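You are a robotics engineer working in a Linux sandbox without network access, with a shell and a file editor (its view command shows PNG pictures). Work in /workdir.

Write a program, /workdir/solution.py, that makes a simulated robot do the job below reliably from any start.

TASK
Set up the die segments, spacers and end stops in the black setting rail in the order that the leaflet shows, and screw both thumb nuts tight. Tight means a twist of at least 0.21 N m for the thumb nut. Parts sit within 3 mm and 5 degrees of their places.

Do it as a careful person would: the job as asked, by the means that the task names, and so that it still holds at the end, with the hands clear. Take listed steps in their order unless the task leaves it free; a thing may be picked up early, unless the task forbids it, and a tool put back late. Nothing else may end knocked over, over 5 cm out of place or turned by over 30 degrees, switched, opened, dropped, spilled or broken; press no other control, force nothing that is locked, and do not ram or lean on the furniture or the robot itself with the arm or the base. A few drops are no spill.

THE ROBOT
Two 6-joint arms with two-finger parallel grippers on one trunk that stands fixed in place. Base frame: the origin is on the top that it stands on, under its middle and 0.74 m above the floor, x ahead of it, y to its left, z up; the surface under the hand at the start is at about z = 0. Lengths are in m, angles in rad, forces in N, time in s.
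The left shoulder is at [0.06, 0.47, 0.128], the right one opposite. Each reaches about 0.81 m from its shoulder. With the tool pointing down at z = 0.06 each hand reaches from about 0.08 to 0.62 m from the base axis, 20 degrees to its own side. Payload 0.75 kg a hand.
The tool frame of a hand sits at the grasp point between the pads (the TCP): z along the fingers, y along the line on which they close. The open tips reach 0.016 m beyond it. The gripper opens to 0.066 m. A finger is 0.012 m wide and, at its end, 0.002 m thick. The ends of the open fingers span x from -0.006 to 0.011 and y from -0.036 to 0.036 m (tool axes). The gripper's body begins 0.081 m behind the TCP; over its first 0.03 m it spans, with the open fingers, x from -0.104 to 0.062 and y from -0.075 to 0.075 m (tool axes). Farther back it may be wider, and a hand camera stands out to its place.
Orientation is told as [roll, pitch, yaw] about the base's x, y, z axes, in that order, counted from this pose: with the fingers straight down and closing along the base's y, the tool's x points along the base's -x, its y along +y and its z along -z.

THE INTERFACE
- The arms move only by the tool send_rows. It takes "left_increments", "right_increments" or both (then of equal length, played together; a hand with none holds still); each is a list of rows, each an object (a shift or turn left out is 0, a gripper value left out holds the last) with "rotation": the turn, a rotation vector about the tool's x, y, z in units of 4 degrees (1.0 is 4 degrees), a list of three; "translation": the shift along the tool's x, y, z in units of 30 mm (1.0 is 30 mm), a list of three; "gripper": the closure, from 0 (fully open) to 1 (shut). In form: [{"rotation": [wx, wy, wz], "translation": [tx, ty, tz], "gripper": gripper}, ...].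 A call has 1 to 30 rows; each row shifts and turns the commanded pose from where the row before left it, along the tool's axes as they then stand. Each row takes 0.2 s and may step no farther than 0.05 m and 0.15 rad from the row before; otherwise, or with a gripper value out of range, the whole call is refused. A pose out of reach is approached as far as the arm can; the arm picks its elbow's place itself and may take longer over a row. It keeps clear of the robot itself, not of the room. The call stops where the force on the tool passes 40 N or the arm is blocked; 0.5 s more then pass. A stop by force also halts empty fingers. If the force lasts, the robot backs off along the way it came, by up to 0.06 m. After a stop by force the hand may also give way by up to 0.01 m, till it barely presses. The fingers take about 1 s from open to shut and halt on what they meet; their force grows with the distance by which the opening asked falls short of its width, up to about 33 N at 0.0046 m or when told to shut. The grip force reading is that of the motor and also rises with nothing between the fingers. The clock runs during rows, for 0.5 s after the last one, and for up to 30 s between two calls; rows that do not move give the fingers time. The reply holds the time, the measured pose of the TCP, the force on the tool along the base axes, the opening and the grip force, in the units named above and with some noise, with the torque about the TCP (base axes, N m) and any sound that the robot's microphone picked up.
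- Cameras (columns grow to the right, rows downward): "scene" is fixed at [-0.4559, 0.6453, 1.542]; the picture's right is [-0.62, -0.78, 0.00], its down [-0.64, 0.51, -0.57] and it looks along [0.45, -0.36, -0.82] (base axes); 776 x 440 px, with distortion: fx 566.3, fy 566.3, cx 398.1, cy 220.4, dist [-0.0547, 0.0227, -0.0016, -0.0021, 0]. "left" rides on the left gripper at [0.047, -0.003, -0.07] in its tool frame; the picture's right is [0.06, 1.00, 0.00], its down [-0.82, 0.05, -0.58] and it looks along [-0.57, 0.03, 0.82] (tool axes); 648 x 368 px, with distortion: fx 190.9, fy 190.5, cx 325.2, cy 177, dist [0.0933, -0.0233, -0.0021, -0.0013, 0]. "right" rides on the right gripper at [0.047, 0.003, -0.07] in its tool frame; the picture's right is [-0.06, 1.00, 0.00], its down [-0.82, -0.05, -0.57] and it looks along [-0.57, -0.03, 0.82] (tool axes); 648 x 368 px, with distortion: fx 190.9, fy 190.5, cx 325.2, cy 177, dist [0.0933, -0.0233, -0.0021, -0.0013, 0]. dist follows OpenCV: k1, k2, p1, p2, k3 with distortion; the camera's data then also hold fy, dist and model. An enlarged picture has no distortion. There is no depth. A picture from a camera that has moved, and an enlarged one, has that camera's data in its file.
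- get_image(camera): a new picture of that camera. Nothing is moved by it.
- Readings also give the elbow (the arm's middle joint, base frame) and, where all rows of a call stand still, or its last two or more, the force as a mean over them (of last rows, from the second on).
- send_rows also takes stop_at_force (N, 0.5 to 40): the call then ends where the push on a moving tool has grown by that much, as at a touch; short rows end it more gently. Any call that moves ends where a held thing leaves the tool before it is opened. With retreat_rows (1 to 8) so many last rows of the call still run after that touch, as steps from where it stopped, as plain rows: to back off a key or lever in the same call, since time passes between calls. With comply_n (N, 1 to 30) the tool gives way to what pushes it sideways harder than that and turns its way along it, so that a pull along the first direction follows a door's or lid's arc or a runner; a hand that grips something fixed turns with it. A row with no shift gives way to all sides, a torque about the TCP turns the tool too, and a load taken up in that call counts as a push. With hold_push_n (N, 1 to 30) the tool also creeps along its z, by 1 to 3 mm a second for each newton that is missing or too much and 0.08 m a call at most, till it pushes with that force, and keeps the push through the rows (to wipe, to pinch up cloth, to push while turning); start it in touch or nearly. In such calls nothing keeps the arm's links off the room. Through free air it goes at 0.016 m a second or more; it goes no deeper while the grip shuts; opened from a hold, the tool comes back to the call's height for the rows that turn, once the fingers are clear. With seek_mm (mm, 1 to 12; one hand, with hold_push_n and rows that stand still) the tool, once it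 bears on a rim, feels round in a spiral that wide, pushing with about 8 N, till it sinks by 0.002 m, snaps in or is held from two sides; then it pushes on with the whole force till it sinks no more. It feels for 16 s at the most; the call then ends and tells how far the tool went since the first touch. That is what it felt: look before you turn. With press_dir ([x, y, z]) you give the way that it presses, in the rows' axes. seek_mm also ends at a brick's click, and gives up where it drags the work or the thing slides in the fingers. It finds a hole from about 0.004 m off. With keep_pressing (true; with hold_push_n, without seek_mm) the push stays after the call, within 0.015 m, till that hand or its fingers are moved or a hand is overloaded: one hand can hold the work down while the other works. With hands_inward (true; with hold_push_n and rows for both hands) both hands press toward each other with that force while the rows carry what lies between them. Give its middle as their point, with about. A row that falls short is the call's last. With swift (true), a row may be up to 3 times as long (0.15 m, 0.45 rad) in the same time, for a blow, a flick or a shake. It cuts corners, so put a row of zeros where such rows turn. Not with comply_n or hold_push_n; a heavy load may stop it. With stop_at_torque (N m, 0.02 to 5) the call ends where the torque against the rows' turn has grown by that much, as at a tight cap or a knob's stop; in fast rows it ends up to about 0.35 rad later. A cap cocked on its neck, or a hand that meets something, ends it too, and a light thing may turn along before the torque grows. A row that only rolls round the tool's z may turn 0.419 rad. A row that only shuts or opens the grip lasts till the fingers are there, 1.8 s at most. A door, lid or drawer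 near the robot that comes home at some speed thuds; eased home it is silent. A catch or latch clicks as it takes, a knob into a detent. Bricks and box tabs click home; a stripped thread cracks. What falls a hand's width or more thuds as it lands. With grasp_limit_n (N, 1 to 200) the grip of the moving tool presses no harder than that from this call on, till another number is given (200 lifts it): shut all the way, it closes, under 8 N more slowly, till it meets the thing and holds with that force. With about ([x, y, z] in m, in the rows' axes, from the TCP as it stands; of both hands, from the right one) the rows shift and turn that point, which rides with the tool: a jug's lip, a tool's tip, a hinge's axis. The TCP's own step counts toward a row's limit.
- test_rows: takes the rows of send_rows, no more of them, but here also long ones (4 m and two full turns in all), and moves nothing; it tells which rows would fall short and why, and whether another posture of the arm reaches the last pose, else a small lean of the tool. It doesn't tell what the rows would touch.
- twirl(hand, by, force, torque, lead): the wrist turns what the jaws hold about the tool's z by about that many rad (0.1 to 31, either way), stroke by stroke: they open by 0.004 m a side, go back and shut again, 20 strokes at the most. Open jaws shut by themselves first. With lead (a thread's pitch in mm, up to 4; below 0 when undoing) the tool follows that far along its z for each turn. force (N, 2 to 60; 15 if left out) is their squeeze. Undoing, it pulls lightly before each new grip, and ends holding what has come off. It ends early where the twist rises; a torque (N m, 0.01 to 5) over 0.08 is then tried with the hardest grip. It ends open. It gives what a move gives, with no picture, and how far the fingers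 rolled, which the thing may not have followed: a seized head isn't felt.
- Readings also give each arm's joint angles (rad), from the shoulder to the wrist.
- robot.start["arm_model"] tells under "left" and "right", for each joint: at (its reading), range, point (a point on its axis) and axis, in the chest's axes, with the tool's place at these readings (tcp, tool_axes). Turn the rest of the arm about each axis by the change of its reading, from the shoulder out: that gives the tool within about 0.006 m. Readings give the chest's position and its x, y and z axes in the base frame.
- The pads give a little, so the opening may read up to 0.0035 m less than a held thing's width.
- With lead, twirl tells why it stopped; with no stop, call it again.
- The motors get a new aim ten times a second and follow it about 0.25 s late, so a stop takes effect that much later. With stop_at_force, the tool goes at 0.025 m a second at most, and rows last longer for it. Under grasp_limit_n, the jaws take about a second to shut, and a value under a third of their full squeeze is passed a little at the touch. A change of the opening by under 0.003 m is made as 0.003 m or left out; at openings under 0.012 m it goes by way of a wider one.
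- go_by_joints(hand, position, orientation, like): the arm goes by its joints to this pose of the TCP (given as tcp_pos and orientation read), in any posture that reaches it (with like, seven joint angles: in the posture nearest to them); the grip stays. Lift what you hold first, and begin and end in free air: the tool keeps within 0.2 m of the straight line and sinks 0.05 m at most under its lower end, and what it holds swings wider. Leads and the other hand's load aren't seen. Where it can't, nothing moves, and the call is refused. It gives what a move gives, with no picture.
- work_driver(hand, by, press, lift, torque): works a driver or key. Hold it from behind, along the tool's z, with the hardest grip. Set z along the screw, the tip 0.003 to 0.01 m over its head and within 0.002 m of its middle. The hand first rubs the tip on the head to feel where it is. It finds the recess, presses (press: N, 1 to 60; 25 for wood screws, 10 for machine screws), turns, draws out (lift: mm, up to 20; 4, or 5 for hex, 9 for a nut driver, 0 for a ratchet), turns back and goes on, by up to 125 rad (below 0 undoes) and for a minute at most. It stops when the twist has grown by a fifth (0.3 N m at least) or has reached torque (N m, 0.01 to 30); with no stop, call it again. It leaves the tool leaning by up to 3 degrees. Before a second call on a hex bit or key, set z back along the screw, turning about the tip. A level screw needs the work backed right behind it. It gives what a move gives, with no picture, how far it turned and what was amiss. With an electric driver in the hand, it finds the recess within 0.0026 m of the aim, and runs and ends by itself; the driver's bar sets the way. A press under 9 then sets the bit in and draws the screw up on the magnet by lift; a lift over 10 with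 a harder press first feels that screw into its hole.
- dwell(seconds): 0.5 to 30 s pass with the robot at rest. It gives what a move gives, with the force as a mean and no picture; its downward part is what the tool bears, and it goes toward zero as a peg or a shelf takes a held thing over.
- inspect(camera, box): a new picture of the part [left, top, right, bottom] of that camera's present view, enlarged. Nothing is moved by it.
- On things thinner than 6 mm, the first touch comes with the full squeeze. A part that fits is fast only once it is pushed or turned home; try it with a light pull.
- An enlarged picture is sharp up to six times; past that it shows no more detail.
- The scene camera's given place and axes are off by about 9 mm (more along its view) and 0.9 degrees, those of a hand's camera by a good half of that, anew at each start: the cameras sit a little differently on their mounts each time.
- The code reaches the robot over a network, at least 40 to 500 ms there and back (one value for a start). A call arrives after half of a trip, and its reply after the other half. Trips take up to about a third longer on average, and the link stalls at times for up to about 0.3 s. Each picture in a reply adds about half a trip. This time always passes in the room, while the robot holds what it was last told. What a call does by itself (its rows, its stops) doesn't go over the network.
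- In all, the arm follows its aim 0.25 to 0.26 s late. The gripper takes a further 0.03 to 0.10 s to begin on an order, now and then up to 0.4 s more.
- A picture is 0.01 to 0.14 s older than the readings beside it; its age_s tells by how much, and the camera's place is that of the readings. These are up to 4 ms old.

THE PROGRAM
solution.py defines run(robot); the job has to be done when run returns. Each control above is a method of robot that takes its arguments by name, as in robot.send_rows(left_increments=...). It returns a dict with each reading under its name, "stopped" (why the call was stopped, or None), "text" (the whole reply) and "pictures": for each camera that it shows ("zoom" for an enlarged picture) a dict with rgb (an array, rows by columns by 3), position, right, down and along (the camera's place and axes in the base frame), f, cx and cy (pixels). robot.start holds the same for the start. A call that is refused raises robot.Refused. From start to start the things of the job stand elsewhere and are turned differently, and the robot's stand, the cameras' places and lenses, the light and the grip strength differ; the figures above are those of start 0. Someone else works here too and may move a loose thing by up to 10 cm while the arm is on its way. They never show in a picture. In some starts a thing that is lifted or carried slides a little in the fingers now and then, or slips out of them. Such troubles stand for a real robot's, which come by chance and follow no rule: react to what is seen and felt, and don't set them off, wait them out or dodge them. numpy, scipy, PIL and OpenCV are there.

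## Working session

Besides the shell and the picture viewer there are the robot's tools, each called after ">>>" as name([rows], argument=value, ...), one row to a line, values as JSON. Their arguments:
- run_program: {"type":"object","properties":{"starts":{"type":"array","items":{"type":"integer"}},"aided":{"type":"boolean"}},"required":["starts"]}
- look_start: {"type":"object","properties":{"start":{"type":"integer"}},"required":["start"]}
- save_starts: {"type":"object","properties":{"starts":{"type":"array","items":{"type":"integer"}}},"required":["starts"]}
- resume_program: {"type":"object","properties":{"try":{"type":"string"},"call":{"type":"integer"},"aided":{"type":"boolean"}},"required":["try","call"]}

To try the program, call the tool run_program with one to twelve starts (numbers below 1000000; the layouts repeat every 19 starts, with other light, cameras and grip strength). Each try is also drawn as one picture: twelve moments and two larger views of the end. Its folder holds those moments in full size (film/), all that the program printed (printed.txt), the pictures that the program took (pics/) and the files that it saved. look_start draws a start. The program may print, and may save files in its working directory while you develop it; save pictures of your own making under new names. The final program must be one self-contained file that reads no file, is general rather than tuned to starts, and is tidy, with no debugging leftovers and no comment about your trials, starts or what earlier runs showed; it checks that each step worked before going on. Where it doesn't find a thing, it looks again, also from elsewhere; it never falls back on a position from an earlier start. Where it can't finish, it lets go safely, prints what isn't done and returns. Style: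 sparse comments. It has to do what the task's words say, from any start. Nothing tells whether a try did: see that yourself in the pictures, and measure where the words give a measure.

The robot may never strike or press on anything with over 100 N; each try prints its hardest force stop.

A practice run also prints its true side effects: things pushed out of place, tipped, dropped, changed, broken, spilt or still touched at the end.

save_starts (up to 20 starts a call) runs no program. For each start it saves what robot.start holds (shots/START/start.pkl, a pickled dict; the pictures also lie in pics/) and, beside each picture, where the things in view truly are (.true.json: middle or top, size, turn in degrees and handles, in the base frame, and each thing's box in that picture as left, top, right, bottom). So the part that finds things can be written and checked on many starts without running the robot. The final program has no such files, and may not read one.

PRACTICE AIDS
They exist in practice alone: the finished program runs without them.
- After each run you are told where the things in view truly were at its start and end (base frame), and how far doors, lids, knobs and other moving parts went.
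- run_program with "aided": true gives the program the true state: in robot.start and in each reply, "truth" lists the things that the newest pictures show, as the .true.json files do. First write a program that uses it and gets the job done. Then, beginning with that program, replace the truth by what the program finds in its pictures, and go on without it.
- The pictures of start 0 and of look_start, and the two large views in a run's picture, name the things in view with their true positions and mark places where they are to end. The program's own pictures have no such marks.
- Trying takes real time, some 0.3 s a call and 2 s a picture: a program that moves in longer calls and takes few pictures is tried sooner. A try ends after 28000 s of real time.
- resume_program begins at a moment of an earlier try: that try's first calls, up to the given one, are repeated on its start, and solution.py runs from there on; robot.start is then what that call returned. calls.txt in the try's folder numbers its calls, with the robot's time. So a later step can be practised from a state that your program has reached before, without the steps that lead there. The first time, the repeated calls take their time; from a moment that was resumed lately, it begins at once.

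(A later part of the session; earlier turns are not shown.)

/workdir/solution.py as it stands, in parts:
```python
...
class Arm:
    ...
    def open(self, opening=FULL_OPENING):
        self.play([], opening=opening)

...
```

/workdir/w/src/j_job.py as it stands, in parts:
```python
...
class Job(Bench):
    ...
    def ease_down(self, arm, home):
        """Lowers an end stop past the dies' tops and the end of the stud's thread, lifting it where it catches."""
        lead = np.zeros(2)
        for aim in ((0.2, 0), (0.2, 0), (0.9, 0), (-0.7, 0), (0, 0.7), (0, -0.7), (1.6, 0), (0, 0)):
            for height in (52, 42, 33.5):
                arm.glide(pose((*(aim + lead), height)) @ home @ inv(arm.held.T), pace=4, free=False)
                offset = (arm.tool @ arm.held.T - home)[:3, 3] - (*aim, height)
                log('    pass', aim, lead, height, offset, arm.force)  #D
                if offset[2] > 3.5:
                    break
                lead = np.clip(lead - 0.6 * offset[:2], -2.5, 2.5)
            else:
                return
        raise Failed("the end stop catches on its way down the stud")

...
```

```bash
cd /workdir && ls runs/063_start544 | head -20; for d in runs/063_*; do echo $d; grep -h '    pass' $d/*.txt | cut -c1-150; done
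```

```text
c0053.pk
c0081.pk
c0106.pk
c0144.pk
c0201.pk
c0230.pk
c0259.pk
c0291.pk
c0323.pk
c0350.pk
c0378.pk
c0411.pk
c0439.pk
c0457.pk
c0477.pk
c0496.pk
c0522.pk
c0547.pk
c0578.pk
c0611.pk
runs/063_start410
  74   147     pass (0.2, 0) [0. 0.] 52 [-0.2 -0.6 0.4] [1.3 -1.7 2.9]
  75   148     pass (0.2, 0) [0.1 0.4] 42 [0.1 -0.4 0.4] [1.5 -1.4 3.3]
  76   150     pass (0.2, 0) [0.1 0.6] 33.50 [0.4 -0.8 6.1] [0.7 -2.3 16.7]
  77   151     pass (0.2, 0) [0.1 0.6] 52 [0.8 -0.7 -3.8] [-1.8 1.5 -5.5]
  78   152     pass (0.2, 0) [-0.4 1.] 42 [-0. -0.7 0.5] [-0.2 -1.6 3.4]
  79   154     pass (0.2, 0) [-0.4 1.4] 33.50 [0.3 -0.4 6.] [-1.9 -2.3 18.7]
  80   155     pass (0.9, 0) [-0.4 1.4] 52 [0.2 -0.7 -3.] [-2.7 2.1 -7.4]
  81   157     pass (0.9, 0) [-0.5 1.8] 42 [-0.1 -0.6 0.3] [-1.4 -1.4 5.]
  82   158     pass (0.9, 0) [-0.5 2.2] 33.50 [0.3 -0.4 6.] [-2.2 -1.5 17.7]
  83   160     pass (-0.7, 0) [-0.5 2.2] 52 [1.4 -0.7 -2.3] [-2.9 0.5 -7.2]
  84   161     pass (-0.7, 0) [-1.3 2.5] 42 [0.5 -0.6 0.8] [-1.1 -1.6 3.9]
  85   162     pass (-0.7, 0) [-1.6 2.5] 33.50 [0.5 -0.5 6.] [-0.2 -3. 17.1]
  86   164     pass (0, 0.7) [-1.6 2.5] 52 [0.4 -1.4 -2.7] [-5.3 2.3 -7.]
  87   165     pass (0, 0.7) [-1.8 2.5] 42 [-0.4 -1.3 -0.3] [-2.9 1.5 2.]
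  88   167     pass (0, 0.7) [-1.6 2.5] 33.50 [0.1 -1.5 -0.] [-1.7 0.3 3.4]
 541   766     pass (0.2, 0) [0. 0.] 52 [-0.1 -0.5 0.7] [0.9 0.8 1.7]
 542   767     pass (0.2, 0) [0. 0.3] 42 [-0.2 0.1 -0.7] [2.1 1.8 3.4]
 543   768     pass (0.2, 0) [0.1 0.2] 33.50 [-0.4 0. 0.4] [1.2 2.7 2.8]
runs/063_start540
  73   167     pass (0.2, 0) [0. 0.] 52 [0.4 -0.3 0.3] [0.2 -1.8 2.2]
  74   168     pass (0.2, 0) [-0.2 0.2] 42 [0.4 -0.5 0.5] [0.1 -1.9 2.]
  75   170     pass (0.2, 0) [-0.5 0.4] 33.50 [0.5 -0.7 0.7] [0.3 -1.2 3.4]
 525   882     pass (0.2, 0) [0. 0.] 52 [-0.8 0.4 0.7] [2.3 1.3 2.4]
 526   884     pass (0.2, 0) [0.5 -0.2] 42 [0.6 0.4 0.2] [2.1 1.4 1.9]
 527   885     pass (0.2, 0) [0.2 -0.5] 33.50 [-0.4 0.5 0.9] [4.2 2.1 3.5]
runs/063_start544
  75   149     pass (0.2, 0) [0. 0.] 52 [0.6 -0.1 -0.5] [1.1 -1.1 2.3]
  76   151     pass (0.2, 0) [-0.4 0.1] 42 [1. -0.7 -0.8] [0.9 -1.5 2.7]
  77   152     pass (0.2, 0) [-0.9 0.5] 33.50 [-0. -0.1 -0.6] [-0.2 -1.9 2.2]
 651   925     pass (0.2, 0) [0. 0.] 52 [-0.4 0.2 0.5] [0.5 1.3 2.5]
 652   926     pass (0.2, 0) [0.3 -0.1] 42 [-0.3 0.8 3.2] [1.2 1. 12.5]
 653   928     pass (0.2, 0) [0.4 -0.6] 33.50 [1.2 1.4 10.] [-2.1 -3.1 18.3]
 654   929     pass (0.2, 0) [0.4 -0.6] 52 [1.9 -0.1 -2.9] [-0.3 -0.7 -6.5]
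 655   930     pass (0.2, 0) [-0.7 -0.5] 42 [1.4 1.1 1.6] [-2.4 -4.1 5.9]
 656   932     pass (0.2, 0) [-1.5 -1.2] 33.50 [1.3 1.6 9.6] [-2.5 -5. 21.5]
 657   933     pass (0.9, 0) [-1.5 -1.2] 52 [0.8 -0.2 -0.5] [0.7 -1.6 -6.8]
 658   934     pass (0.9, 0) [-2. -1.] 42 [0.8 0.7 1.5] [-0.1 -3. 7.9]
 659   936     pass (0.9, 0) [-2.5 -1.4] 33.50 [0.7 0.9 9.7] [-1.1 -6.5 21.4]
 660   937     pass (-0.7, 0) [-2.5 -1.4] 52 [2.7 0. -2.9] [-6.5 -10. -4.4]
 661   938     pass (-0.7, 0) [-2.5 -1.4] 42 [2.2 1.1 1.6] [1.3 -4.9 12.]
 662   940     pass (-0.7, 0) [-2.5 -2.1] 33.50 [-0.5 1.5 5.5] [3.2 -2.5 17.2]
 663   942     pass (0, 0.7) [-2.5 -2.1] 52 [-0.9 -1. -2.] [1.5 0.1 -5.8]
 664   943     pass (0, 0.7) [-2. -1.5] 42 [-1.1 0.6 -0.1] [0.6 -0.7 2.8]
 665   944     pass (0, 0.7) [-1.4 -1.9] 33.50 [-1. -0.3 -0.2] [0.8 -1.1 3.2]
runs/063_start547
  75   158     pass (0.2, 0) [0. 0.] 52 [0.1 0.4 0.1] [0.2 -0.1 2.2]
  76   160     pass (0.2, 0) [-0.1 -0.3] 42 [-0.3 -0.3 0.9] [0.5 0.1 1.1]
  77   162     pass (0.2, 0) [0.1 -0.1] 33.50 [0.9 0.1 -0.3] [-0.4 -0.8 1.4]
 575   865     pass (0.2, 0) [0. 0.] 52 [-0.4 -0.5 -1.3] [-0.7 -0.8 0.4]
 576   867     pass (0.2, 0) [0.2 0.3] 42 [-0. 0.3 -0.4] [0.8 1.1 1.6]
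 577   868     pass (0.2, 0) [0.3 0.2] 33.50 [-0.4 0.4 0.8] [1.5 0.2 1.9]
```

```bash
cd /workdir && python3 - <<'E'
p='w/src/j_job.py'
s=open(p).read()
old="""        for aim in ((0.2, 0), (0.2, 0), (0.9, 0), (-0.7, 0), (0, 0.7), (0, -0.7), (1.6, 0), (0, 0)):
"""
new="""        sides = np.array([(-1, 0), (0, 1), (0, -1), (1.3, 0)])
        for aim in (0.2, 0), (0.2, 0), *0.7 * sides, *1.2 * sides, (0, 0):
"""
assert old in s
s=s.replace(old,new).replace("        lead = np.zeros(2)\n        sides = np.array([(-1, 0), (0, 1), (0, -1), (1.3, 0)])\n","        lead, sides = np.zeros(2), np.array([(-1, 0), (0, 1), (0, -1), (1.3, 0)])\n")
s=s.replace("for aim in (0.2, 0), (0.2, 0), *0.7 * sides, *1.2 * sides, (0, 0):","for aim in [(0.2, 0), (0.2, 0), *(0.7 * sides), *(1.2 * sides), (0, 0)]:")
open(p,'w').write(s)
E
python3 w/fin.py && cp solution.py w/final_064.py && diff w/final_053.py solution.py; python3 -c "import solution"
```

```text
2076 lines, longest 120
1842a1843,1856
>     def ease_down(self, arm, home):
>         """Lowers an end stop past the dies' tops and the end of the stud's thread, lifting it where it catches."""
>         lead, sides = np.zeros(2), np.array([(-1, 0), (0, 1), (0, -1), (1.3, 0)])
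>         for aim in [(0.2, 0), (0.2, 0), *(0.7 * sides), *(1.2 * sides), (0, 0)]:
>             for height in (52, 42, 33.5):
>                 arm.glide(pose((*(aim + lead), height)) @ home @ inv(arm.held.T), pace=4, free=False)
>                 offset = (arm.tool @ arm.held.T - home)[:3, 3] - (*aim, height)
>                 if offset[2] > 3.5:
>                     break
>                 lead = np.clip(lead - 0.6 * offset[:2], -2.5, 2.5)
>             else:
>                 return
>         raise Failed("the end stop catches on its way down the stud")
> 
1861a1876,1877
>         if shape is STOP:
>             self.ease_down(arm, home)
```

>>> run_program(starts=[551,552,553,554,555,556,557])

```text
start 551: the program ran to its end; ended at 1101 s after 743 calls; force stops 0; side effects: none; picture: runs/064_start551/film.png
truly, at the start (base frame, m): end stop middle [0.318, 0.412, 0.047], turned -90.0 degrees; long yellow die segment middle [0.273, -0.101, 0.031], turned 38.0 degrees; short yellow die segment middle [0.317, 0.349, 0.044], turned -90.0 degrees; middle yellow die segment middle [0.265, 0.246, 0.031], turned 120.0 degrees; spacer block middle [0.264, 0.383, 0.022], turned -1.0 degrees; middle blue die segment middle [0.352, -0.242, 0.027], turned 26.0 degrees; long blue die segment middle [0.285, 0.074, 0.031], turned -58.0 degrees; short blue die segment middle [0.403, 0.371, 0.044], turned -90.0 degrees; spacer block middle [0.462, -0.305, 0.022], turned 9.0 degrees; short green die segment middle [0.317, -0.408, 0.044], turned -90.0 degrees; middle green die segment middle [0.205, -0.038, 0.031], turned 46.0 degrees; long green die segment middle [0.446, -0.114, 0.013], turned -112.0 degrees; end stop middle [0.318, -0.472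, 0.047], turned -90.0 degrees; thumb nut middle [0.133, 0.124, 0.009], turned -127.0 degrees; thumb nut middle [0.514, -0.209, 0.009], turned -59.0 degrees; longest yellow die segment middle [0.402, 0.302, 0.044], turned -90.0 degrees
truly, at the end (base frame, m): end stop middle [0.36, 0.13, 0.047], turned -90.0 degrees; long yellow die segment middle [0.36, 0.091, 0.044], turned -90.0 degrees; short yellow die segment middle [0.36, 0.064, 0.044], turned 90.0 degrees; middle yellow die segment middle [0.36, 0.044, 0.044], turned -90.0 degrees; spacer block middle [0.36, 0.021, 0.035], turned -90.0 degrees; middle blue die segment middle [0.36, -0.002, 0.044], turned 90.0 degrees; long blue die segment middle [0.36, -0.036, 0.044], turned -90.0 degrees; short blue die segment middle [0.36, -0.063, 0.044], turned -90.0 degrees; spacer block middle [0.36, -0.081, 0.035], turned 90.0 degrees; short green die segment middle [0.36, -0.098, 0.044], turned -90.0 degrees; middle green die segment middle [0.36, -0.118, 0.044], turned -90.0 degrees; long green die segment middle [0.36, -0.151, 0.044], turned 90.0 degrees; end stop middle [0.36, -0.19, 0.047], turned -90.0 degrees; thumb nut middle [0.36, 0.13, 0.083], turned -134.0 degrees; thumb nut middle [0.36, -0.19, 0.083], turned 50.0 degrees; longest green die segment middle [0.403, -0.46, 0.044], turned -90.0 degrees
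The thumb nut holds a twist of 0.38 N m.
Looking again: the blue 25 mm die segment is not where it was
The thumb nut holds a twist of 0.38 N m.
All parts are in their places and both thumb nuts are tight.

start 552: the program ran to its end; ended at 988 s after 634 calls; force stops 0; side effects: none; picture: runs/064_start552/film.png
truly, at the start (base frame, m): end stop middle [0.267, 0.412, 0.047], turned -90.0 degrees; long yellow die segment middle [0.211, 0.398, 0.031], turned 29.0 degrees; short yellow die segment middle [0.267, 0.349, 0.044], turned -90.0 degrees; middle yellow die segment middle [0.265, 0.496, 0.031], turned 149.0 degrees; spacer block middle [0.222, 0.236, 0.022], turned 170.0 degrees; middle blue die segment middle [0.186, 0.003, 0.031], turned -140.0 degrees; long blue die segment middle [0.166, 0.294, 0.031], turned 131.0 degrees; short blue die segment middle [0.352, 0.371, 0.044], turned -90.0 degrees; spacer block middle [0.197, -0.24, 0.022], turned 53.0 degrees; short green die segment middle [0.268, -0.408, 0.044], turned -90.0 degrees; middle green die segment middle [0.191, -0.422, 0.031], turned -85.0 degrees; long green die segment middle [0.391, -0.194, 0.031], turned -168.0 degrees; end stop middle [0.268, -0.472, 0.047], turned -90.0 degrees; thumb nut middle [0.169, -0.129, 0.009], turned -138.0 degrees; thumb nut middle [0.253, -0.029, 0.009], turned 178.0 degrees; longest yellow die segment middle [0.352, 0.302, 0.044], turned -90.0 degrees
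truly, at the end (base frame, m): end stop middle [0.31, 0.129, 0.047], turned 90.0 degrees; long yellow die segment middle [0.31, 0.091, 0.044], turned -90.0 degrees; short yellow die segment middle [0.31, 0.064, 0.044], turned -90.0 degrees; middle yellow die segment middle [0.31, 0.044, 0.044], turned 90.0 degrees; spacer block middle [0.31, 0.021, 0.035], turned -90.0 degrees; middle blue die segment middle [0.31, -0.001, 0.044], turned 90.0 degrees; long blue die segment middle [0.31, -0.034, 0.044], turned 90.0 degrees; short blue die segment middle [0.31, -0.061, 0.044], turned 90.0 degrees; spacer block middle [0.31, -0.079, 0.035], turned 90.0 degrees; short green die segment middle [0.31, -0.099, 0.044], turned -90.0 degrees; middle green die segment middle [0.31, -0.119, 0.044], turned 90.0 degrees; long green die segment middle [0.31, -0.152, 0.044], turned -90.0 degrees; end stop middle [0.31, -0.19, 0.047], turned -90.0 degrees; thumb nut middle [0.31, -0.19, 0.083], turned -158.0 degrees; thumb nut middle [0.31, 0.13, 0.083], turned -172.0 degrees; longest green die segment middle [0.353, -0.46, 0.044], turned -90.0 degrees
The thumb nut holds a twist of 0.41 N m.
The thumb nut holds a twist of 0.39 N m.
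All parts are in their places and both thumb nuts are tight.

start 553: the program ran to its end; ended at 1116 s after 637 calls; force stops 0; side effects: none; picture: runs/064_start553/film.png
truly, at the start (base frame, m): end stop middle [0.317, 0.412, 0.047], turned -90.0 degrees; long yellow die segment middle [0.26, -0.081, 0.031], turned 30.0 degrees; short yellow die segment middle [0.317, 0.349, 0.044], turned -90.0 degrees; middle yellow die segment middle [0.438, 0.485, 0.031], turned -32.0 degrees; spacer block middle [0.21, 0.362, 0.022], turned 103.0 degrees; middle blue die segment middle [0.272, -0.03, 0.031], turned 28.0 degrees; long blue die segment middle [0.233, 0.414, 0.031], turned -36.0 degrees; short blue die segment middle [0.402, 0.371, 0.044], turned -90.0 degrees; spacer block middle [0.455, -0.336, 0.022], turned 92.0 degrees; short green die segment middle [0.318, -0.408, 0.044], turned -90.0 degrees; middle green die segment middle [0.325, -0.55, 0.031], turned 13.0 degrees; long green die segment middle [0.239, -0.53, 0.031], turned 141.0 degrees; end stop middle [0.318, -0.472, 0.047], turned -90.0 degrees; thumb nut middle [0.441, 0.029, 0.009], turned 63.0 degrees; thumb nut middle [0.109, -0.009, 0.009], turned -179.0 degrees; longest green die segment middle [0.403, -0.46, 0.044], turned -90.0 degrees
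truly, at the end (base frame, m): end stop middle [0.36, 0.13, 0.047], turned -90.0 degrees; long yellow die segment middle [0.36, 0.092, 0.044], turned 90.0 degrees; short yellow die segment middle [0.36, 0.064, 0.044], turned -90.0 degrees; middle yellow die segment middle [0.36, 0.043, 0.044], turned -89.0 degrees; spacer block middle [0.36, 0.02, 0.035], turned -90.0 degrees; middle blue die segment middle [0.36, -0.002, 0.044], turned -90.0 degrees; long blue die segment middle [0.36, -0.035, 0.044], turned 90.0 degrees; short blue die segment middle [0.36, -0.064, 0.044], turned -90.0 degrees; spacer block middle [0.36, -0.081, 0.035], turned 90.0 degrees; short green die segment middle [0.36, -0.099, 0.044], turned -90.0 degrees; middle green die segment middle [0.36, -0.119, 0.044], turned 90.0 degrees; long green die segment middle [0.36, -0.152, 0.044], turned 90.0 degrees; end stop middle [0.36, -0.19, 0.047], turned -90.0 degrees; thumb nut middle [0.36, 0.13, 0.083], turned 95.0 degrees; thumb nut middle [0.36, -0.19, 0.083], turned -106.0 degrees; longest green die segment middle [0.403, -0.46, 0.044], turned -90.0 degrees
The thumb nut holds a twist of 0.40 N m.
Looking again: the right arm: stopped in row 5 (right hand): the held thing left the tool; the commanded pose is now the measured one
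The thumb nut holds a twist of 0.40 N m.
All parts are in their places and both thumb nuts are tight.

start 554: the program ran to its end; ended at 972 s after 690 calls; force stops 0; side effects: none; picture: runs/064_start554/film.png
truly, at the start (base frame, m): end stop middle [0.317, 0.412, 0.047], turned -90.0 degrees; long yellow die segment middle [0.463, -0.059, 0.031], turned -14.0 degrees; short yellow die segment middle [0.317, 0.349, 0.044], turned -90.0 degrees; middle yellow die segment middle [0.274, 0.457, 0.031], turned 38.0 degrees; spacer block middle [0.26, 0.337, 0.022], turned 152.0 degrees; middle blue die segment middle [0.217, -0.204, 0.031], turned 37.0 degrees; long blue die segment middle [0.472, 0.048, 0.031], turned 94.0 degrees; short blue die segment middle [0.402, 0.371, 0.044], turned -90.0 degrees; spacer block middle [0.19, -0.337, 0.022], turned 78.0 degrees; short green die segment middle [0.318, -0.408, 0.044], turned -90.0 degrees; middle green die segment middle [0.237, -0.347, 0.031], turned 73.0 degrees; long green die segment middle [0.188, -0.281, 0.031], turned 131.0 degrees; end stop middle [0.318, -0.472, 0.047], turned -90.0 degrees; thumb nut middle [0.5, 0.27, 0.009], turned -153.0 degrees; thumb nut middle [0.223, 0.143, 0.009], turned -1.0 degrees; longest yellow die segment middle [0.402, 0.302, 0.044], turned -90.0 degrees
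truly, at the end (base frame, m): end stop middle [0.36, 0.129, 0.047], turned -90.0 degrees; long yellow die segment middle [0.36, 0.09, 0.044], turned 90.0 degrees; short yellow die segment middle [0.36, 0.063, 0.044], turned -90.0 degrees; middle yellow die segment middle [0.36, 0.043, 0.044], turned -90.0 degrees; spacer block middle [0.36, 0.02, 0.035], turned 90.0 degrees; middle blue die segment middle [0.36, -0.003, 0.044], turned -90.0 degrees; long blue die segment middle [0.36, -0.035, 0.044], turned 90.0 degrees; short blue die segment middle [0.36, -0.063, 0.044], turned -90.0 degrees; spacer block middle [0.36, -0.08, 0.035], turned 90.0 degrees; short green die segment middle [0.36, -0.098, 0.044], turned -90.0 degrees; middle green die segment middle [0.36, -0.118, 0.044], turned 90.0 degrees; long green die segment middle [0.36, -0.15, 0.044], turned -90.0 degrees; end stop middle [0.36, -0.19, 0.047], turned 90.0 degrees; thumb nut middle [0.36, 0.13, 0.083], turned 94.0 degrees; thumb nut middle [0.36, -0.19, 0.083], turned -55.0 degrees; longest green die segment middle [0.403, -0.46, 0.044], turned -90.0 degrees
The thumb nut holds a twist of 0.45 N m.
The thumb nut holds a twist of 0.40 N m.
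All parts are in their places and both thumb nuts are tight.

start 555: the program ran to its end; ended at 1059 s after 711 calls; force stops 0; side effects: none; picture: runs/064_start555/film.png
truly, at the start (base frame, m): end stop middle [0.318, 0.412, 0.047], turned -90.0 degrees; long yellow die segment middle [0.41, 0.519, 0.031], turned 28.0 degrees; short yellow die segment middle [0.317, 0.349, 0.044], turned -90.0 degrees; middle yellow die segment middle [0.238, 0.409, 0.031], turned 94.0 degrees; spacer block middle [0.207, 0.173, 0.022], turned 128.0 degrees; middle blue die segment middle [0.413, 0.021, 0.031], turned -82.0 degrees; long blue die segment middle [0.467, 0.488, 0.031], turned 79.0 degrees; short blue die segment middle [0.402, 0.371, 0.044], turned -90.0 degrees; spacer block middle [0.359, -0.349, 0.026], turned 90.0 degrees; short green die segment middle [0.317, -0.408, 0.044], turned -90.0 degrees; middle green die segment middle [0.435, -0.168, 0.031], turned -166.0 degrees; long green die segment middle [0.237, -0.217, 0.031], turned 21.0 degrees; end stop middle [0.318, -0.472, 0.047], turned -90.0 degrees; thumb nut middle [0.29, -0.051, 0.009], turned 55.0 degrees; thumb nut middle [0.509, -0.4, 0.009], turned 13.0 degrees; longest green die segment middle [0.403, -0.46, 0.044], turned -90.0 degrees
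truly, at the end (base frame, m): end stop middle [0.36, 0.129, 0.047], turned -90.0 degrees; long yellow die segment middle [0.36, 0.091, 0.044], turned -90.0 degrees; short yellow die segment middle [0.36, 0.064, 0.044], turned 90.0 degrees; middle yellow die segment middle [0.36, 0.044, 0.044], turned 90.0 degrees; spacer block middle [0.36, 0.021, 0.035], turned 90.0 degrees; middle blue die segment middle [0.36, -0.001, 0.044], turned -90.0 degrees; long blue die segment middle [0.36, -0.036, 0.044], turned -90.0 degrees; short blue die segment middle [0.36, -0.063, 0.044], turned -90.0 degrees; spacer block middle [0.36, -0.081, 0.035], turned -90.0 degrees; short green die segment middle [0.36, -0.098, 0.044], turned -90.0 degrees; middle green die segment middle [0.36, -0.119, 0.044], turned -90.0 degrees; long green die segment middle [0.36, -0.152, 0.044], turned -90.0 degrees; end stop middle [0.36, -0.19, 0.047], turned 90.0 degrees; thumb nut middle [0.36, 0.13, 0.083], turned 3.0 degrees; thumb nut middle [0.36, -0.19, 0.083], turned 114.0 degrees; longest green die segment middle [0.403, -0.46, 0.044], turned -90.0 degrees
The thumb nut holds a twist of 0.45 N m.
The thumb nut holds a twist of 0.44 N m.
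All parts are in their places and both thumb nuts are tight.

start 556: the program ran to its end; ended at 1063 s after 661 calls; force stops 0; side effects: none; picture: runs/064_start556/film.png
truly, at the start (base frame, m): end stop middle [0.317, 0.412, 0.047], turned -90.0 degrees; long yellow die segment middle [0.177, -0.002, 0.031], turned 145.0 degrees; short yellow die segment middle [0.317, 0.349, 0.044], turned -90.0 degrees; middle yellow die segment middle [0.228, 0.348, 0.031], turned 12.0 degrees; spacer block middle [0.27, 0.315, 0.022], turned 167.0 degrees; middle blue die segment middle [0.438, -0.062, 0.031], turned -95.0 degrees; long blue die segment middle [0.176, 0.113, 0.031], turned -133.0 degrees; short blue die segment middle [0.402, 0.371, 0.044], turned -90.0 degrees; spacer block middle [0.245, -0.372, 0.022], turned -30.0 degrees; short green die segment middle [0.318, -0.408, 0.044], turned -90.0 degrees; middle green die segment middle [0.266, -0.277, 0.031], turned 130.0 degrees; long green die segment middle [0.453, 0.009, 0.031], turned 29.0 degrees; end stop middle [0.318, -0.472, 0.047], turned -90.0 degrees; thumb nut middle [0.3, -0.08, 0.009], turned 75.0 degrees; thumb nut middle [0.276, -0.149, 0.009], turned 146.0 degrees; longest yellow die segment middle [0.402, 0.302, 0.044], turned -90.0 degrees
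truly, at the end (base frame, m): end stop middle [0.36, 0.129, 0.047], turned -90.0 degrees; long yellow die segment middle [0.36, 0.091, 0.044], turned 90.0 degrees; short yellow die segment middle [0.36, 0.063, 0.044], turned -90.0 degrees; middle yellow die segment middle [0.36, 0.043, 0.044], turned -90.0 degrees; spacer block middle [0.36, 0.021, 0.035], turned -90.0 degrees; middle blue die segment middle [0.36, -0.003, 0.044], turned -90.0 degrees; long blue die segment middle [0.36, -0.035, 0.044], turned -90.0 degrees; short blue die segment middle [0.36, -0.063, 0.044], turned -90.0 degrees; spacer block middle [0.36, -0.08, 0.035], turned 90.0 degrees; short green die segment middle [0.36, -0.098, 0.044], turned 90.0 degrees; middle green die segment middle [0.36, -0.118, 0.044], turned 90.0 degrees; long green die segment middle [0.36, -0.152, 0.044], turned 90.0 degrees; end stop middle [0.36, -0.19, 0.047], turned -90.0 degrees; thumb nut middle [0.36, 0.13, 0.083], turned 6.0 degrees; thumb nut middle [0.36, -0.19, 0.083], turned 157.0 degrees; longest green die segment middle [0.403, -0.46, 0.044], turned -90.0 degrees
The thumb nut holds a twist of 0.40 N m.
The thumb nut holds a twist of 0.39 N m.
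All parts are in their places and both thumb nuts are tight.

start 557: the program ran to its end; ended at 1034 s after 706 calls; force stops 0; side effects: none; picture: runs/064_start557/film.png
truly, at the start (base frame, m): end stop middle [0.317, 0.512, 0.047], turned -90.0 degrees; long yellow die segment middle [0.266, 0.001, 0.031], turned -26.0 degrees; short yellow die segment middle [0.317, 0.449, 0.044], turned -90.0 degrees; middle yellow die segment middle [0.279, 0.105, 0.031], turned 35.0 degrees; spacer block middle [0.321, 0.215, 0.022], turned -89.0 degrees; middle blue die segment middle [0.437, -0.09, 0.031], turned 134.0 degrees; long blue die segment middle [0.473, 0.314, 0.031], turned -56.0 degrees; short blue die segment middle [0.402, 0.471, 0.044], turned -90.0 degrees; spacer block middle [0.474, 0.015, 0.022], turned -33.0 degrees; short green die segment middle [0.318, -0.308, 0.044], turned -90.0 degrees; middle green die segment middle [0.198, -0.103, 0.031], turned 22.0 degrees; long green die segment middle [0.257, -0.332, 0.031], turned 149.0 degrees; end stop middle [0.318, -0.372, 0.047], turned -90.0 degrees; thumb nut middle [0.196, 0.115, 0.009], turned -92.0 degrees; thumb nut middle [0.434, 0.116, 0.009], turned -101.0 degrees; longest blue die segment middle [0.403, -0.237, 0.044], turned -90.0 degrees
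truly, at the end (base frame, m): end stop middle [0.359, 0.23, 0.047], turned 90.0 degrees; long yellow die segment middle [0.36, 0.191, 0.044], turned -90.0 degrees; short yellow die segment middle [0.36, 0.163, 0.044], turned -90.0 degrees; middle yellow die segment middle [0.36, 0.143, 0.044], turned 90.0 degrees; spacer block middle [0.36, 0.02, 0.035], turned -90.0 degrees; middle blue die segment middle [0.36, 0.097, 0.044], turned 90.0 degrees; long blue die segment middle [0.36, 0.065, 0.044], turned 90.0 degrees; short blue die segment middle [0.36, 0.037, 0.044], turned -90.0 degrees; spacer block middle [0.36, 0.12, 0.035], turned 90.0 degrees; short green die segment middle [0.36, 0.002, 0.044], turned 90.0 degrees; middle green die segment middle [0.36, -0.018, 0.044], turned 90.0 degrees; long green die segment middle [0.36, -0.051, 0.044], turned 90.0 degrees; end stop middle [0.36, -0.09, 0.047], turned -90.0 degrees; thumb nut middle [0.36, -0.09, 0.083], turned -155.0 degrees; thumb nut middle [0.36, 0.23, 0.083], turned 151.0 degrees; longest yellow die segment middle [0.402, 0.402, 0.044], turned -90.0 degrees
The thumb nut holds a twist of 0.39 N m.
Looking again: the left arm: stopped in row 8 (left hand): the held thing left the tool; the commanded pose is now the measured one
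The thumb nut holds a twist of 0.39 N m.
All parts are in their places and both thumb nuts are tight.
```

View /workdir/runs/064_start552/film.png

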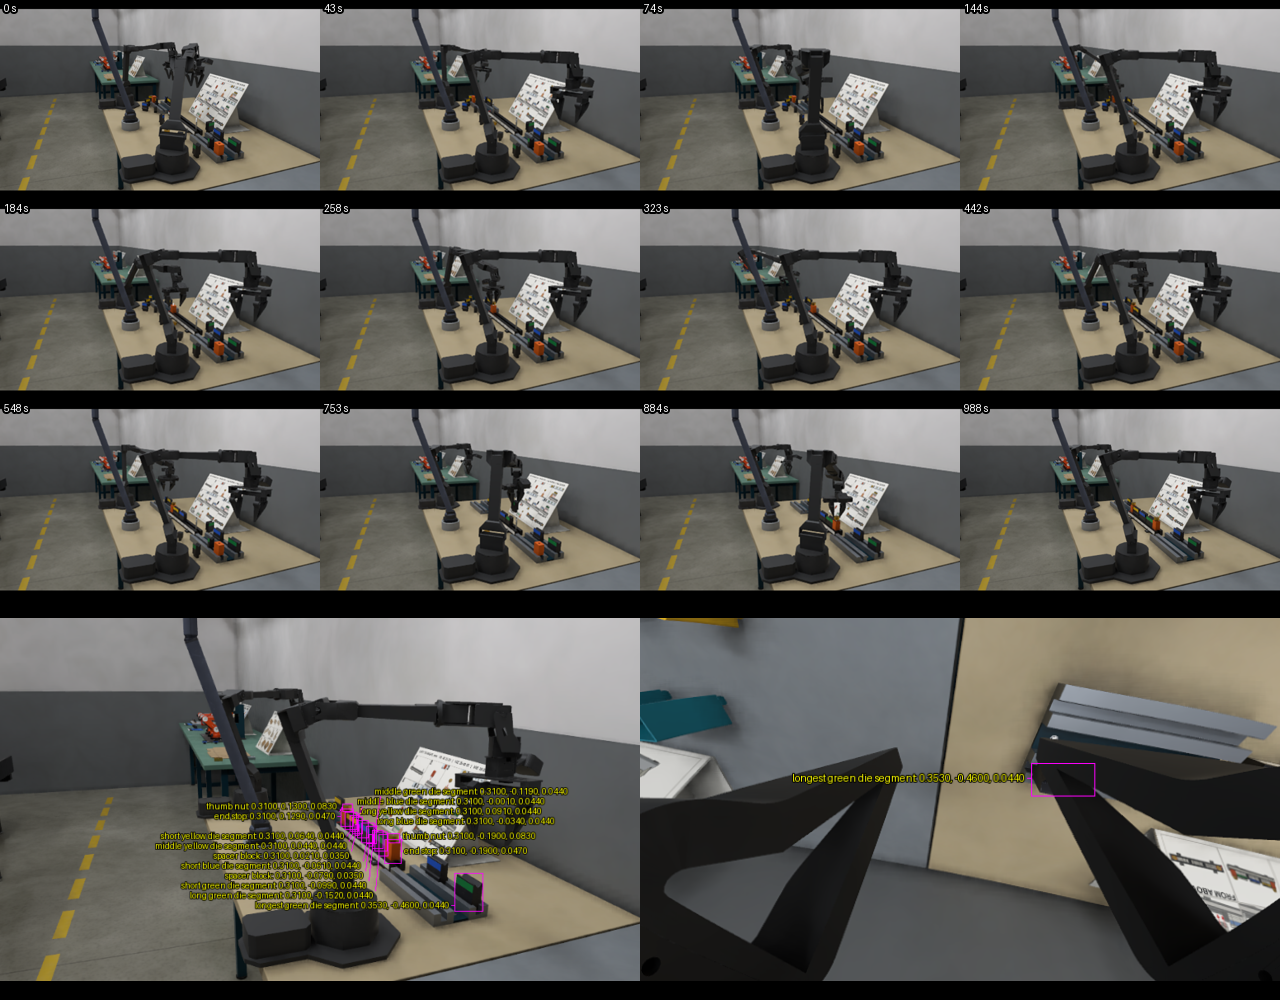

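>>> run_program(starts=[558,559,560,561,562,563])

```text
start 558: the program ran to its end; ended at 1105 s after 659 calls; force stops 0; side effects: none; picture: runs/065_start558/film.png
truly, at the start (base frame, m): end stop middle [0.318, 0.412, 0.047], turned -90.0 degrees; long yellow die segment middle [0.173, 0.169, 0.031], turned -94.0 degrees; short yellow die segment middle [0.317, 0.349, 0.044], turned -90.0 degrees; middle yellow die segment middle [0.28, 0.477, 0.031], turned -81.0 degrees; spacer block middle [0.476, 0.408, 0.022], turned 40.0 degrees; middle blue die segment middle [0.194, -0.108, 0.031], turned -177.0 degrees; long blue die segment middle [0.472, 0.028, 0.031], turned -179.0 degrees; short blue die segment middle [0.402, 0.371, 0.044], turned -90.0 degrees; spacer block middle [0.276, -0.232, 0.022], turned 97.0 degrees; short green die segment middle [0.317, -0.408, 0.044], turned -90.0 degrees; middle green die segment middle [0.195, -0.16, 0.031], turned 104.0 degrees; long green die segment middle [0.477, -0.107, 0.031], turned -51.0 degrees; end stop middle [0.318, -0.472, 0.047], turned -90.0 degrees; thumb nut middle [0.472, -0.042, 0.009], turned 33.0 degrees; thumb nut middle [0.285, 0.008, 0.009], turned -27.0 degrees; longest yellow die segment middle [0.402, 0.302, 0.044], turned -90.0 degrees
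truly, at the end (base frame, m): end stop middle [0.36, 0.129, 0.047], turned -90.0 degrees; long yellow die segment middle [0.36, 0.09, 0.044], turned -90.0 degrees; short yellow die segment middle [0.36, 0.063, 0.044], turned -90.0 degrees; middle yellow die segment middle [0.36, 0.043, 0.044], turned -90.0 degrees; spacer block middle [0.36, 0.02, 0.035], turned 90.0 degrees; middle blue die segment middle [0.36, -0.002, 0.044], turned 90.0 degrees; long blue die segment middle [0.36, -0.035, 0.044], turned 90.0 degrees; short blue die segment middle [0.36, -0.062, 0.044], turned -90.0 degrees; spacer block middle [0.36, -0.08, 0.035], turned 90.0 degrees; short green die segment middle [0.36, -0.098, 0.044], turned -90.0 degrees; middle green die segment middle [0.36, -0.118, 0.044], turned 90.0 degrees; long green die segment middle [0.36, -0.151, 0.044], turned -90.0 degrees; end stop middle [0.36, -0.19, 0.047], turned -90.0 degrees; thumb nut middle [0.36, -0.19, 0.083], turned -106.0 degrees; thumb nut middle [0.36, 0.13, 0.083], turned -103.0 degrees; longest green die segment middle [0.403, -0.46, 0.044], turned -90.0 degrees
The thumb nut holds a twist of 0.40 N m.
Looking again: the left arm: stopped in row 6 (left hand): the held thing left the tool; the commanded pose is now the measured one
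The thumb nut holds a twist of 0.45 N m.
All parts are in their places and both thumb nuts are tight.

start 559: the program ran to its end; ended at 1926 s after 1068 calls; force stops 0; side effects: none; picture: runs/065_start559/film.png
truly, at the start (base frame, m): end stop middle [0.318, 0.412, 0.047], turned -90.0 degrees; long yellow die segment middle [0.26, -0.085, 0.031], turned -109.0 degrees; short yellow die segment middle [0.317, 0.349, 0.044], turned -90.0 degrees; middle yellow die segment middle [0.314, 0.495, 0.031], turned 139.0 degrees; spacer block middle [0.356, 0.295, 0.028], turned 3.0 degrees; middle blue die segment middle [0.241, -0.284, 0.031], turned -6.0 degrees; long blue die segment middle [0.252, 0.286, 0.031], turned 12.0 degrees; short blue die segment middle [0.402, 0.371, 0.044], turned -90.0 degrees; spacer block middle [0.235, -0.215, 0.022], turned 151.0 degrees; short green die segment middle [0.317, -0.408, 0.044], turned -90.0 degrees; middle green die segment middle [0.171, -0.158, 0.031], turned -122.0 degrees; long green die segment middle [0.471, -0.038, 0.031], turned -147.0 degrees; end stop middle [0.318, -0.472, 0.047], turned -90.0 degrees; thumb nut middle [0.119, 0.111, 0.009], turned -54.0 degrees; thumb nut middle [0.2, -0.359, 0.009], turned 28.0 degrees; longest yellow die segment middle [0.402, 0.302, 0.044], turned -90.0 degrees
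truly, at the end (base frame, m): end stop middle [0.36, 0.129, 0.047], turned -90.0 degrees; long yellow die segment middle [0.36, 0.091, 0.044], turned 90.0 degrees; short yellow die segment middle [0.36, 0.064, 0.044], turned -90.0 degrees; middle yellow die segment middle [0.36, 0.044, 0.044], turned 90.0 degrees; spacer block middle [0.36, 0.021, 0.035], turned 90.0 degrees; middle blue die segment middle [0.36, -0.001, 0.044], turned -90.0 degrees; long blue die segment middle [0.36, -0.034, 0.044], turned 91.0 degrees; short blue die segment middle [0.36, -0.063, 0.044], turned 90.0 degrees; spacer block middle [0.36, -0.08, 0.035], turned -90.0 degrees; short green die segment middle [0.36, -0.098, 0.044], turned -90.0 degrees; middle green die segment middle [0.36, -0.118, 0.044], turned 90.0 degrees; long green die segment middle [0.36, -0.151, 0.044], turned -90.0 degrees; end stop middle [0.36, -0.19, 0.047], turned 90.0 degrees; thumb nut middle [0.36, 0.13, 0.083], turned -101.0 degrees; thumb nut middle [0.36, -0.19, 0.083], turned -27.0 degrees; longest green die segment middle [0.403, -0.46, 0.044], turned -90.0 degrees
The thumb nut holds a twist of 0.41 N m.
Looking again: the blue 40 mm die segment does not go in
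Looking again: the blue 40 mm die segment does not go in
Looking again: the blue 40 mm die segment does not go in
Looking again: the blue 15 mm die segment does not go in
Looking again: the blue 15 mm die segment does not go in
The thumb nut holds a twist of 0.43 N m.
All parts are in their places and both thumb nuts are tight.

start 560: the program ran to its end; ended at 966 s after 672 calls; force stops 0; side effects: none; picture: runs/065_start560/film.png
truly, at the start (base frame, m): end stop middle [0.317, 0.412, 0.047], turned -90.0 degrees; long yellow die segment middle [0.233, 0.391, 0.031], turned -91.0 degrees; short yellow die segment middle [0.317, 0.349, 0.044], turned -90.0 degrees; middle yellow die segment middle [0.489, 0.172, 0.031], turned -8.0 degrees; spacer block middle [0.4, 0.121, 0.022], turned -95.0 degrees; middle blue die segment middle [0.251, -0.317, 0.031], turned -147.0 degrees; long blue die segment middle [0.455, 0.502, 0.031], turned 80.0 degrees; short blue die segment middle [0.402, 0.371, 0.044], turned -90.0 degrees; spacer block middle [0.446, -0.365, 0.022], turned -155.0 degrees; short green die segment middle [0.318, -0.408, 0.044], turned -90.0 degrees; middle green die segment middle [0.446, -0.262, 0.031], turned -12.0 degrees; long green die segment middle [0.427, -0.185, 0.031], turned -162.0 degrees; end stop middle [0.318, -0.472, 0.047], turned -90.0 degrees; thumb nut middle [0.187, -0.061, 0.009], turned 177.0 degrees; thumb nut middle [0.119, -0.29, 0.009], turned 102.0 degrees; longest yellow die segment middle [0.402, 0.302, 0.044], turned -90.0 degrees
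truly, at the end (base frame, m): end stop middle [0.36, 0.129, 0.047], turned -90.0 degrees; long yellow die segment middle [0.36, 0.091, 0.044], turned -90.0 degrees; short yellow die segment middle [0.36, 0.064, 0.044], turned -90.0 degrees; middle yellow die segment middle [0.36, 0.044, 0.044], turned 90.0 degrees; spacer block middle [0.36, 0.021, 0.035], turned 90.0 degrees; middle blue die segment middle [0.36, -0.001, 0.044], turned 90.0 degrees; long blue die segment middle [0.36, -0.034, 0.044], turned 90.0 degrees; short blue die segment middle [0.36, -0.062, 0.044], turned -90.0 degrees; spacer block middle [0.36, -0.08, 0.035], turned -90.0 degrees; short green die segment middle [0.36, -0.097, 0.044], turned -90.0 degrees; middle green die segment middle [0.36, -0.117, 0.044], turned -90.0 degrees; long green die segment middle [0.36, -0.15, 0.044], turned 90.0 degrees; end stop middle [0.36, -0.19, 0.047], turned 90.0 degrees; thumb nut middle [0.36, 0.13, 0.083], turned -131.0 degrees; thumb nut middle [0.36, -0.19, 0.083], turned 113.0 degrees; longest green die segment middle [0.403, -0.46, 0.044], turned -90.0 degrees
The thumb nut holds a twist of 0.41 N m.
Looking again: the right arm: stopped in row 8 (right hand): the held thing left the tool; the commanded pose is now the measured one
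The thumb nut holds a twist of 0.40 N m.
All parts are in their places and both thumb nuts are tight.

start 561: the program ran to its end; ended at 1126 s after 698 calls; force stops 0; side effects: none; picture: runs/065_start561/film.png
truly, at the start (base frame, m): end stop middle [0.268, 0.462, 0.047], turned -90.0 degrees; long yellow die segment middle [0.265, 0.168, 0.031], turned 180.0 degrees; short yellow die segment middle [0.267, 0.399, 0.044], turned -90.0 degrees; middle yellow die segment middle [0.156, 0.256, 0.031], turned -14.0 degrees; spacer block middle [0.302, 0.52, 0.022], turned 48.0 degrees; middle blue die segment middle [0.116, -0.139, 0.031], turned 31.0 degrees; long blue die segment middle [0.377, -0.015, 0.031], turned 10.0 degrees; short blue die segment middle [0.353, 0.421, 0.044], turned -90.0 degrees; spacer block middle [0.137, -0.214, 0.022], turned 49.0 degrees; short green die segment middle [0.267, -0.358, 0.044], turned -90.0 degrees; middle green die segment middle [0.168, -0.152, 0.031], turned 27.0 degrees; long green die segment middle [0.413, -0.078, 0.013], turned -95.0 degrees; end stop middle [0.268, -0.422, 0.047], turned -90.0 degrees; thumb nut middle [0.171, 0.098, 0.009], turned -23.0 degrees; thumb nut middle [0.377, 0.173, 0.009], turned 16.0 degrees; longest blue die segment middle [0.353, -0.287, 0.044], turned -90.0 degrees
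truly, at the end (base frame, m): end stop middle [0.31, 0.179, 0.047], turned -90.0 degrees; long yellow die segment middle [0.31, 0.141, 0.044], turned -90.0 degrees; short yellow die segment middle [0.31, 0.112, 0.044], turned -90.0 degrees; middle yellow die segment middle [0.31, 0.092, 0.044], turned -90.0 degrees; spacer block middle [0.31, 0.07, 0.035], turned 90.0 degrees; middle blue die segment middle [0.31, 0.047, 0.044], turned 90.0 degrees; long blue die segment middle [0.31, 0.015, 0.044], turned 90.0 degrees; short blue die segment middle [0.31, -0.013, 0.044], turned 90.0 degrees; spacer block middle [0.31, -0.03, 0.035], turned 90.0 degrees; short green die segment middle [0.31, -0.048, 0.044], turned 90.0 degrees; middle green die segment middle [0.31, -0.069, 0.044], turned 90.0 degrees; long green die segment middle [0.31, -0.101, 0.044], turned 90.0 degrees; end stop middle [0.31, -0.14, 0.047], turned 90.0 degrees; thumb nut middle [0.31, -0.14, 0.083], turned 170.0 degrees; thumb nut middle [0.31, 0.18, 0.083], turned -41.0 degrees; longest green die segment middle [0.353, -0.41, 0.044], turned -90.0 degrees
Looking again: the thumb nut is not where it was
The thumb nut holds a twist of 0.41 N m.
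The thumb nut holds a twist of 0.38 N m.
All parts are in their places and both thumb nuts are tight.

start 562: the program ran to its end; ended at 1043 s after 719 calls; force stops 0; side effects: none; picture: runs/065_start562/film.png
truly, at the start (base frame, m): end stop middle [0.317, 0.412, 0.047], turned -90.0 degrees; long yellow die segment middle [0.419, 0.061, 0.031], turned 71.0 degrees; short yellow die segment middle [0.317, 0.349, 0.044], turned -90.0 degrees; middle yellow die segment middle [0.501, 0.43, 0.031], turned 150.0 degrees; spacer block middle [0.288, 0.173, 0.022], turned 101.0 degrees; middle blue die segment middle [0.476, -0.314, 0.031], turned -78.0 degrees; long blue die segment middle [0.452, -0.042, 0.031], turned 2.0 degrees; short blue die segment middle [0.402, 0.371, 0.044], turned -90.0 degrees; spacer block middle [0.454, -0.448, 0.022], turned 38.0 degrees; short green die segment middle [0.318, -0.408, 0.044], turned -90.0 degrees; middle green die segment middle [0.267, -0.507, 0.031], turned 1.0 degrees; long green die segment middle [0.241, -0.226, 0.031], turned 101.0 degrees; end stop middle [0.318, -0.472, 0.047], turned -90.0 degrees; thumb nut middle [0.215, -0.11, 0.009], turned 134.0 degrees; thumb nut middle [0.283, -0.06, 0.009], turned 118.0 degrees; longest yellow die segment middle [0.402, 0.302, 0.044], turned -90.0 degrees
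truly, at the end (base frame, m): end stop middle [0.36, 0.129, 0.047], turned -90.0 degrees; long yellow die segment middle [0.36, 0.091, 0.044], turned 90.0 degrees; short yellow die segment middle [0.36, 0.064, 0.044], turned -90.0 degrees; middle yellow die segment middle [0.36, 0.044, 0.044], turned 90.0 degrees; spacer block middle [0.36, 0.021, 0.035], turned 90.0 degrees; middle blue die segment middle [0.36, -0.001, 0.044], turned -90.0 degrees; long blue die segment middle [0.36, -0.034, 0.044], turned 90.0 degrees; short blue die segment middle [0.36, -0.061, 0.044], turned -90.0 degrees; spacer block middle [0.36, -0.079, 0.035], turned -90.0 degrees; short green die segment middle [0.36, -0.097, 0.044], turned -91.0 degrees; middle green die segment middle [0.36, -0.117, 0.044], turned 89.0 degrees; long green die segment middle [0.36, -0.15, 0.044], turned -90.0 degrees; end stop middle [0.361, -0.19, 0.047], turned -90.0 degrees; thumb nut middle [0.36, -0.19, 0.083], turned 26.0 degrees; thumb nut middle [0.36, 0.13, 0.083], turned -129.0 degrees; longest green die segment middle [0.403, -0.46, 0.044], turned -90.0 degrees
Looking again: the left arm: stopped in row 5 (left hand): the held thing left the tool; the commanded pose is now the measured one
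The thumb nut holds a twist of 0.41 N m.
The thumb nut holds a twist of 0.41 N m.
All parts are in their places and both thumb nuts are tight.

start 563: the program ran to its end; ended at 1225 s after 796 calls; force stops 0; side effects: none; picture: runs/065_start563/film.png
truly, at the start (base frame, m): end stop middle [0.318, 0.412, 0.047], turned -90.0 degrees; long yellow die segment middle [0.379, 0.508, 0.031], turned 148.0 degrees; short yellow die segment middle [0.317, 0.349, 0.044], turned -90.0 degrees; middle yellow die segment middle [0.272, -0.025, 0.031], turned -137.0 degrees; spacer block middle [0.237, 0.36, 0.022], turned -120.0 degrees; middle blue die segment middle [0.429, -0.063, 0.031], turned 93.0 degrees; long blue die segment middle [0.263, 0.089, 0.012], turned 90.0 degrees; short blue die segment middle [0.403, 0.371, 0.044], turned -90.0 degrees; spacer block middle [0.263, -0.172, 0.01], turned 73.0 degrees; short green die segment middle [0.317, -0.408, 0.044], turned -90.0 degrees; middle green die segment middle [0.267, -0.226, 0.031], turned 45.0 degrees; long green die segment middle [0.183, -0.014, 0.031], turned 127.0 degrees; end stop middle [0.318, -0.472, 0.047], turned -90.0 degrees; thumb nut middle [0.192, -0.139, 0.009], turned -111.0 degrees; thumb nut middle [0.261, -0.127, 0.009], turned -24.0 degrees; longest blue die segment middle [0.403, -0.337, 0.044], turned -90.0 degrees
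truly, at the end (base frame, m): end stop middle [0.36, 0.129, 0.047], turned -89.0 degrees; long yellow die segment middle [0.36, 0.091, 0.044], turned 90.0 degrees; short yellow die segment middle [0.36, 0.063, 0.044], turned -90.0 degrees; middle yellow die segment middle [0.36, 0.043, 0.044], turned -90.0 degrees; spacer block middle [0.36, 0.02, 0.035], turned 90.0 degrees; middle blue die segment middle [0.36, -0.002, 0.044], turned 90.0 degrees; long blue die segment middle [0.36, -0.035, 0.044], turned 90.0 degrees; short blue die segment middle [0.36, -0.063, 0.044], turned -90.0 degrees; spacer block middle [0.36, -0.08, 0.035], turned 90.0 degrees; short green die segment middle [0.36, -0.098, 0.044], turned 90.0 degrees; middle green die segment middle [0.36, -0.118, 0.044], turned 90.0 degrees; long green die segment middle [0.36, -0.151, 0.044], turned -90.0 degrees; end stop middle [0.36, -0.191, 0.047], turned 90.0 degrees; thumb nut middle [0.36, -0.19, 0.083], turned -98.0 degrees; thumb nut middle [0.36, 0.13, 0.083], turned -9.0 degrees; longest green die segment middle [0.403, -0.46, 0.044], turned -90.0 degrees
The thumb nut holds a twist of 0.43 N m.
The thumb nut holds a twist of 0.39 N m.
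All parts are in their places and both thumb nuts are tight.
```

```bash
cd /workdir && ls runs/065_start559 | head; ls runs/065_start559/pics | grep png | wc -l; head -5 runs/065_start559/calls.txt; cat w/sheet.py; grep -c . runs/065_start559/calls.txt
```

```text
calls.txt
film
film.png
pics
printed.txt
solution.py
220
1 4.2 s send_rows
2 6.5 s send_rows
3 7.0 s inspect
4 7.7 s get_image
5 13.4 s send_rows
from PIL import Image, ImageDraw
import glob,re,sys,numpy as np
run,lo,hi=sys.argv[1],int(sys.argv[2]),int(sys.argv[3])
num=lambda f:int(re.findall(r'(\d+)_zoom',f)[0])
fs=[f for f in sorted(glob.glob(f'/workdir/runs/{run}/pics/*_zoom.png'),key=num) if lo<=num(f)<=hi]
if len(sys.argv)>4:
    def orange(f):
        a=np.asarray(Image.open(f).convert('RGB').resize((81,46)),float)[10:36,25:56]
        return ((a[...,0]>90)&(a[...,1]<.55*a[...,0])&(a[...,2]<.4*a[...,0])).mean()
    fs=[f for f in fs if orange(f)>.12]
print(len(fs))
W,H=270,153
n=min(len(fs),30)
im=Image.new('RGB',(W*5,H*((n+4)//5)))
for i,f in enumerate(fs[:n]):
    a=Image.open(f).convert('RGB').rotate(180); a.thumbnail((W,H))
    ImageDraw.Draw(a).text((2,2),str(num(f)),fill=(255,0,255))
    im.paste(a,((i%5)*W,(i//5)*H))
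im.save('/workdir/w/sheet.png')
1068
```

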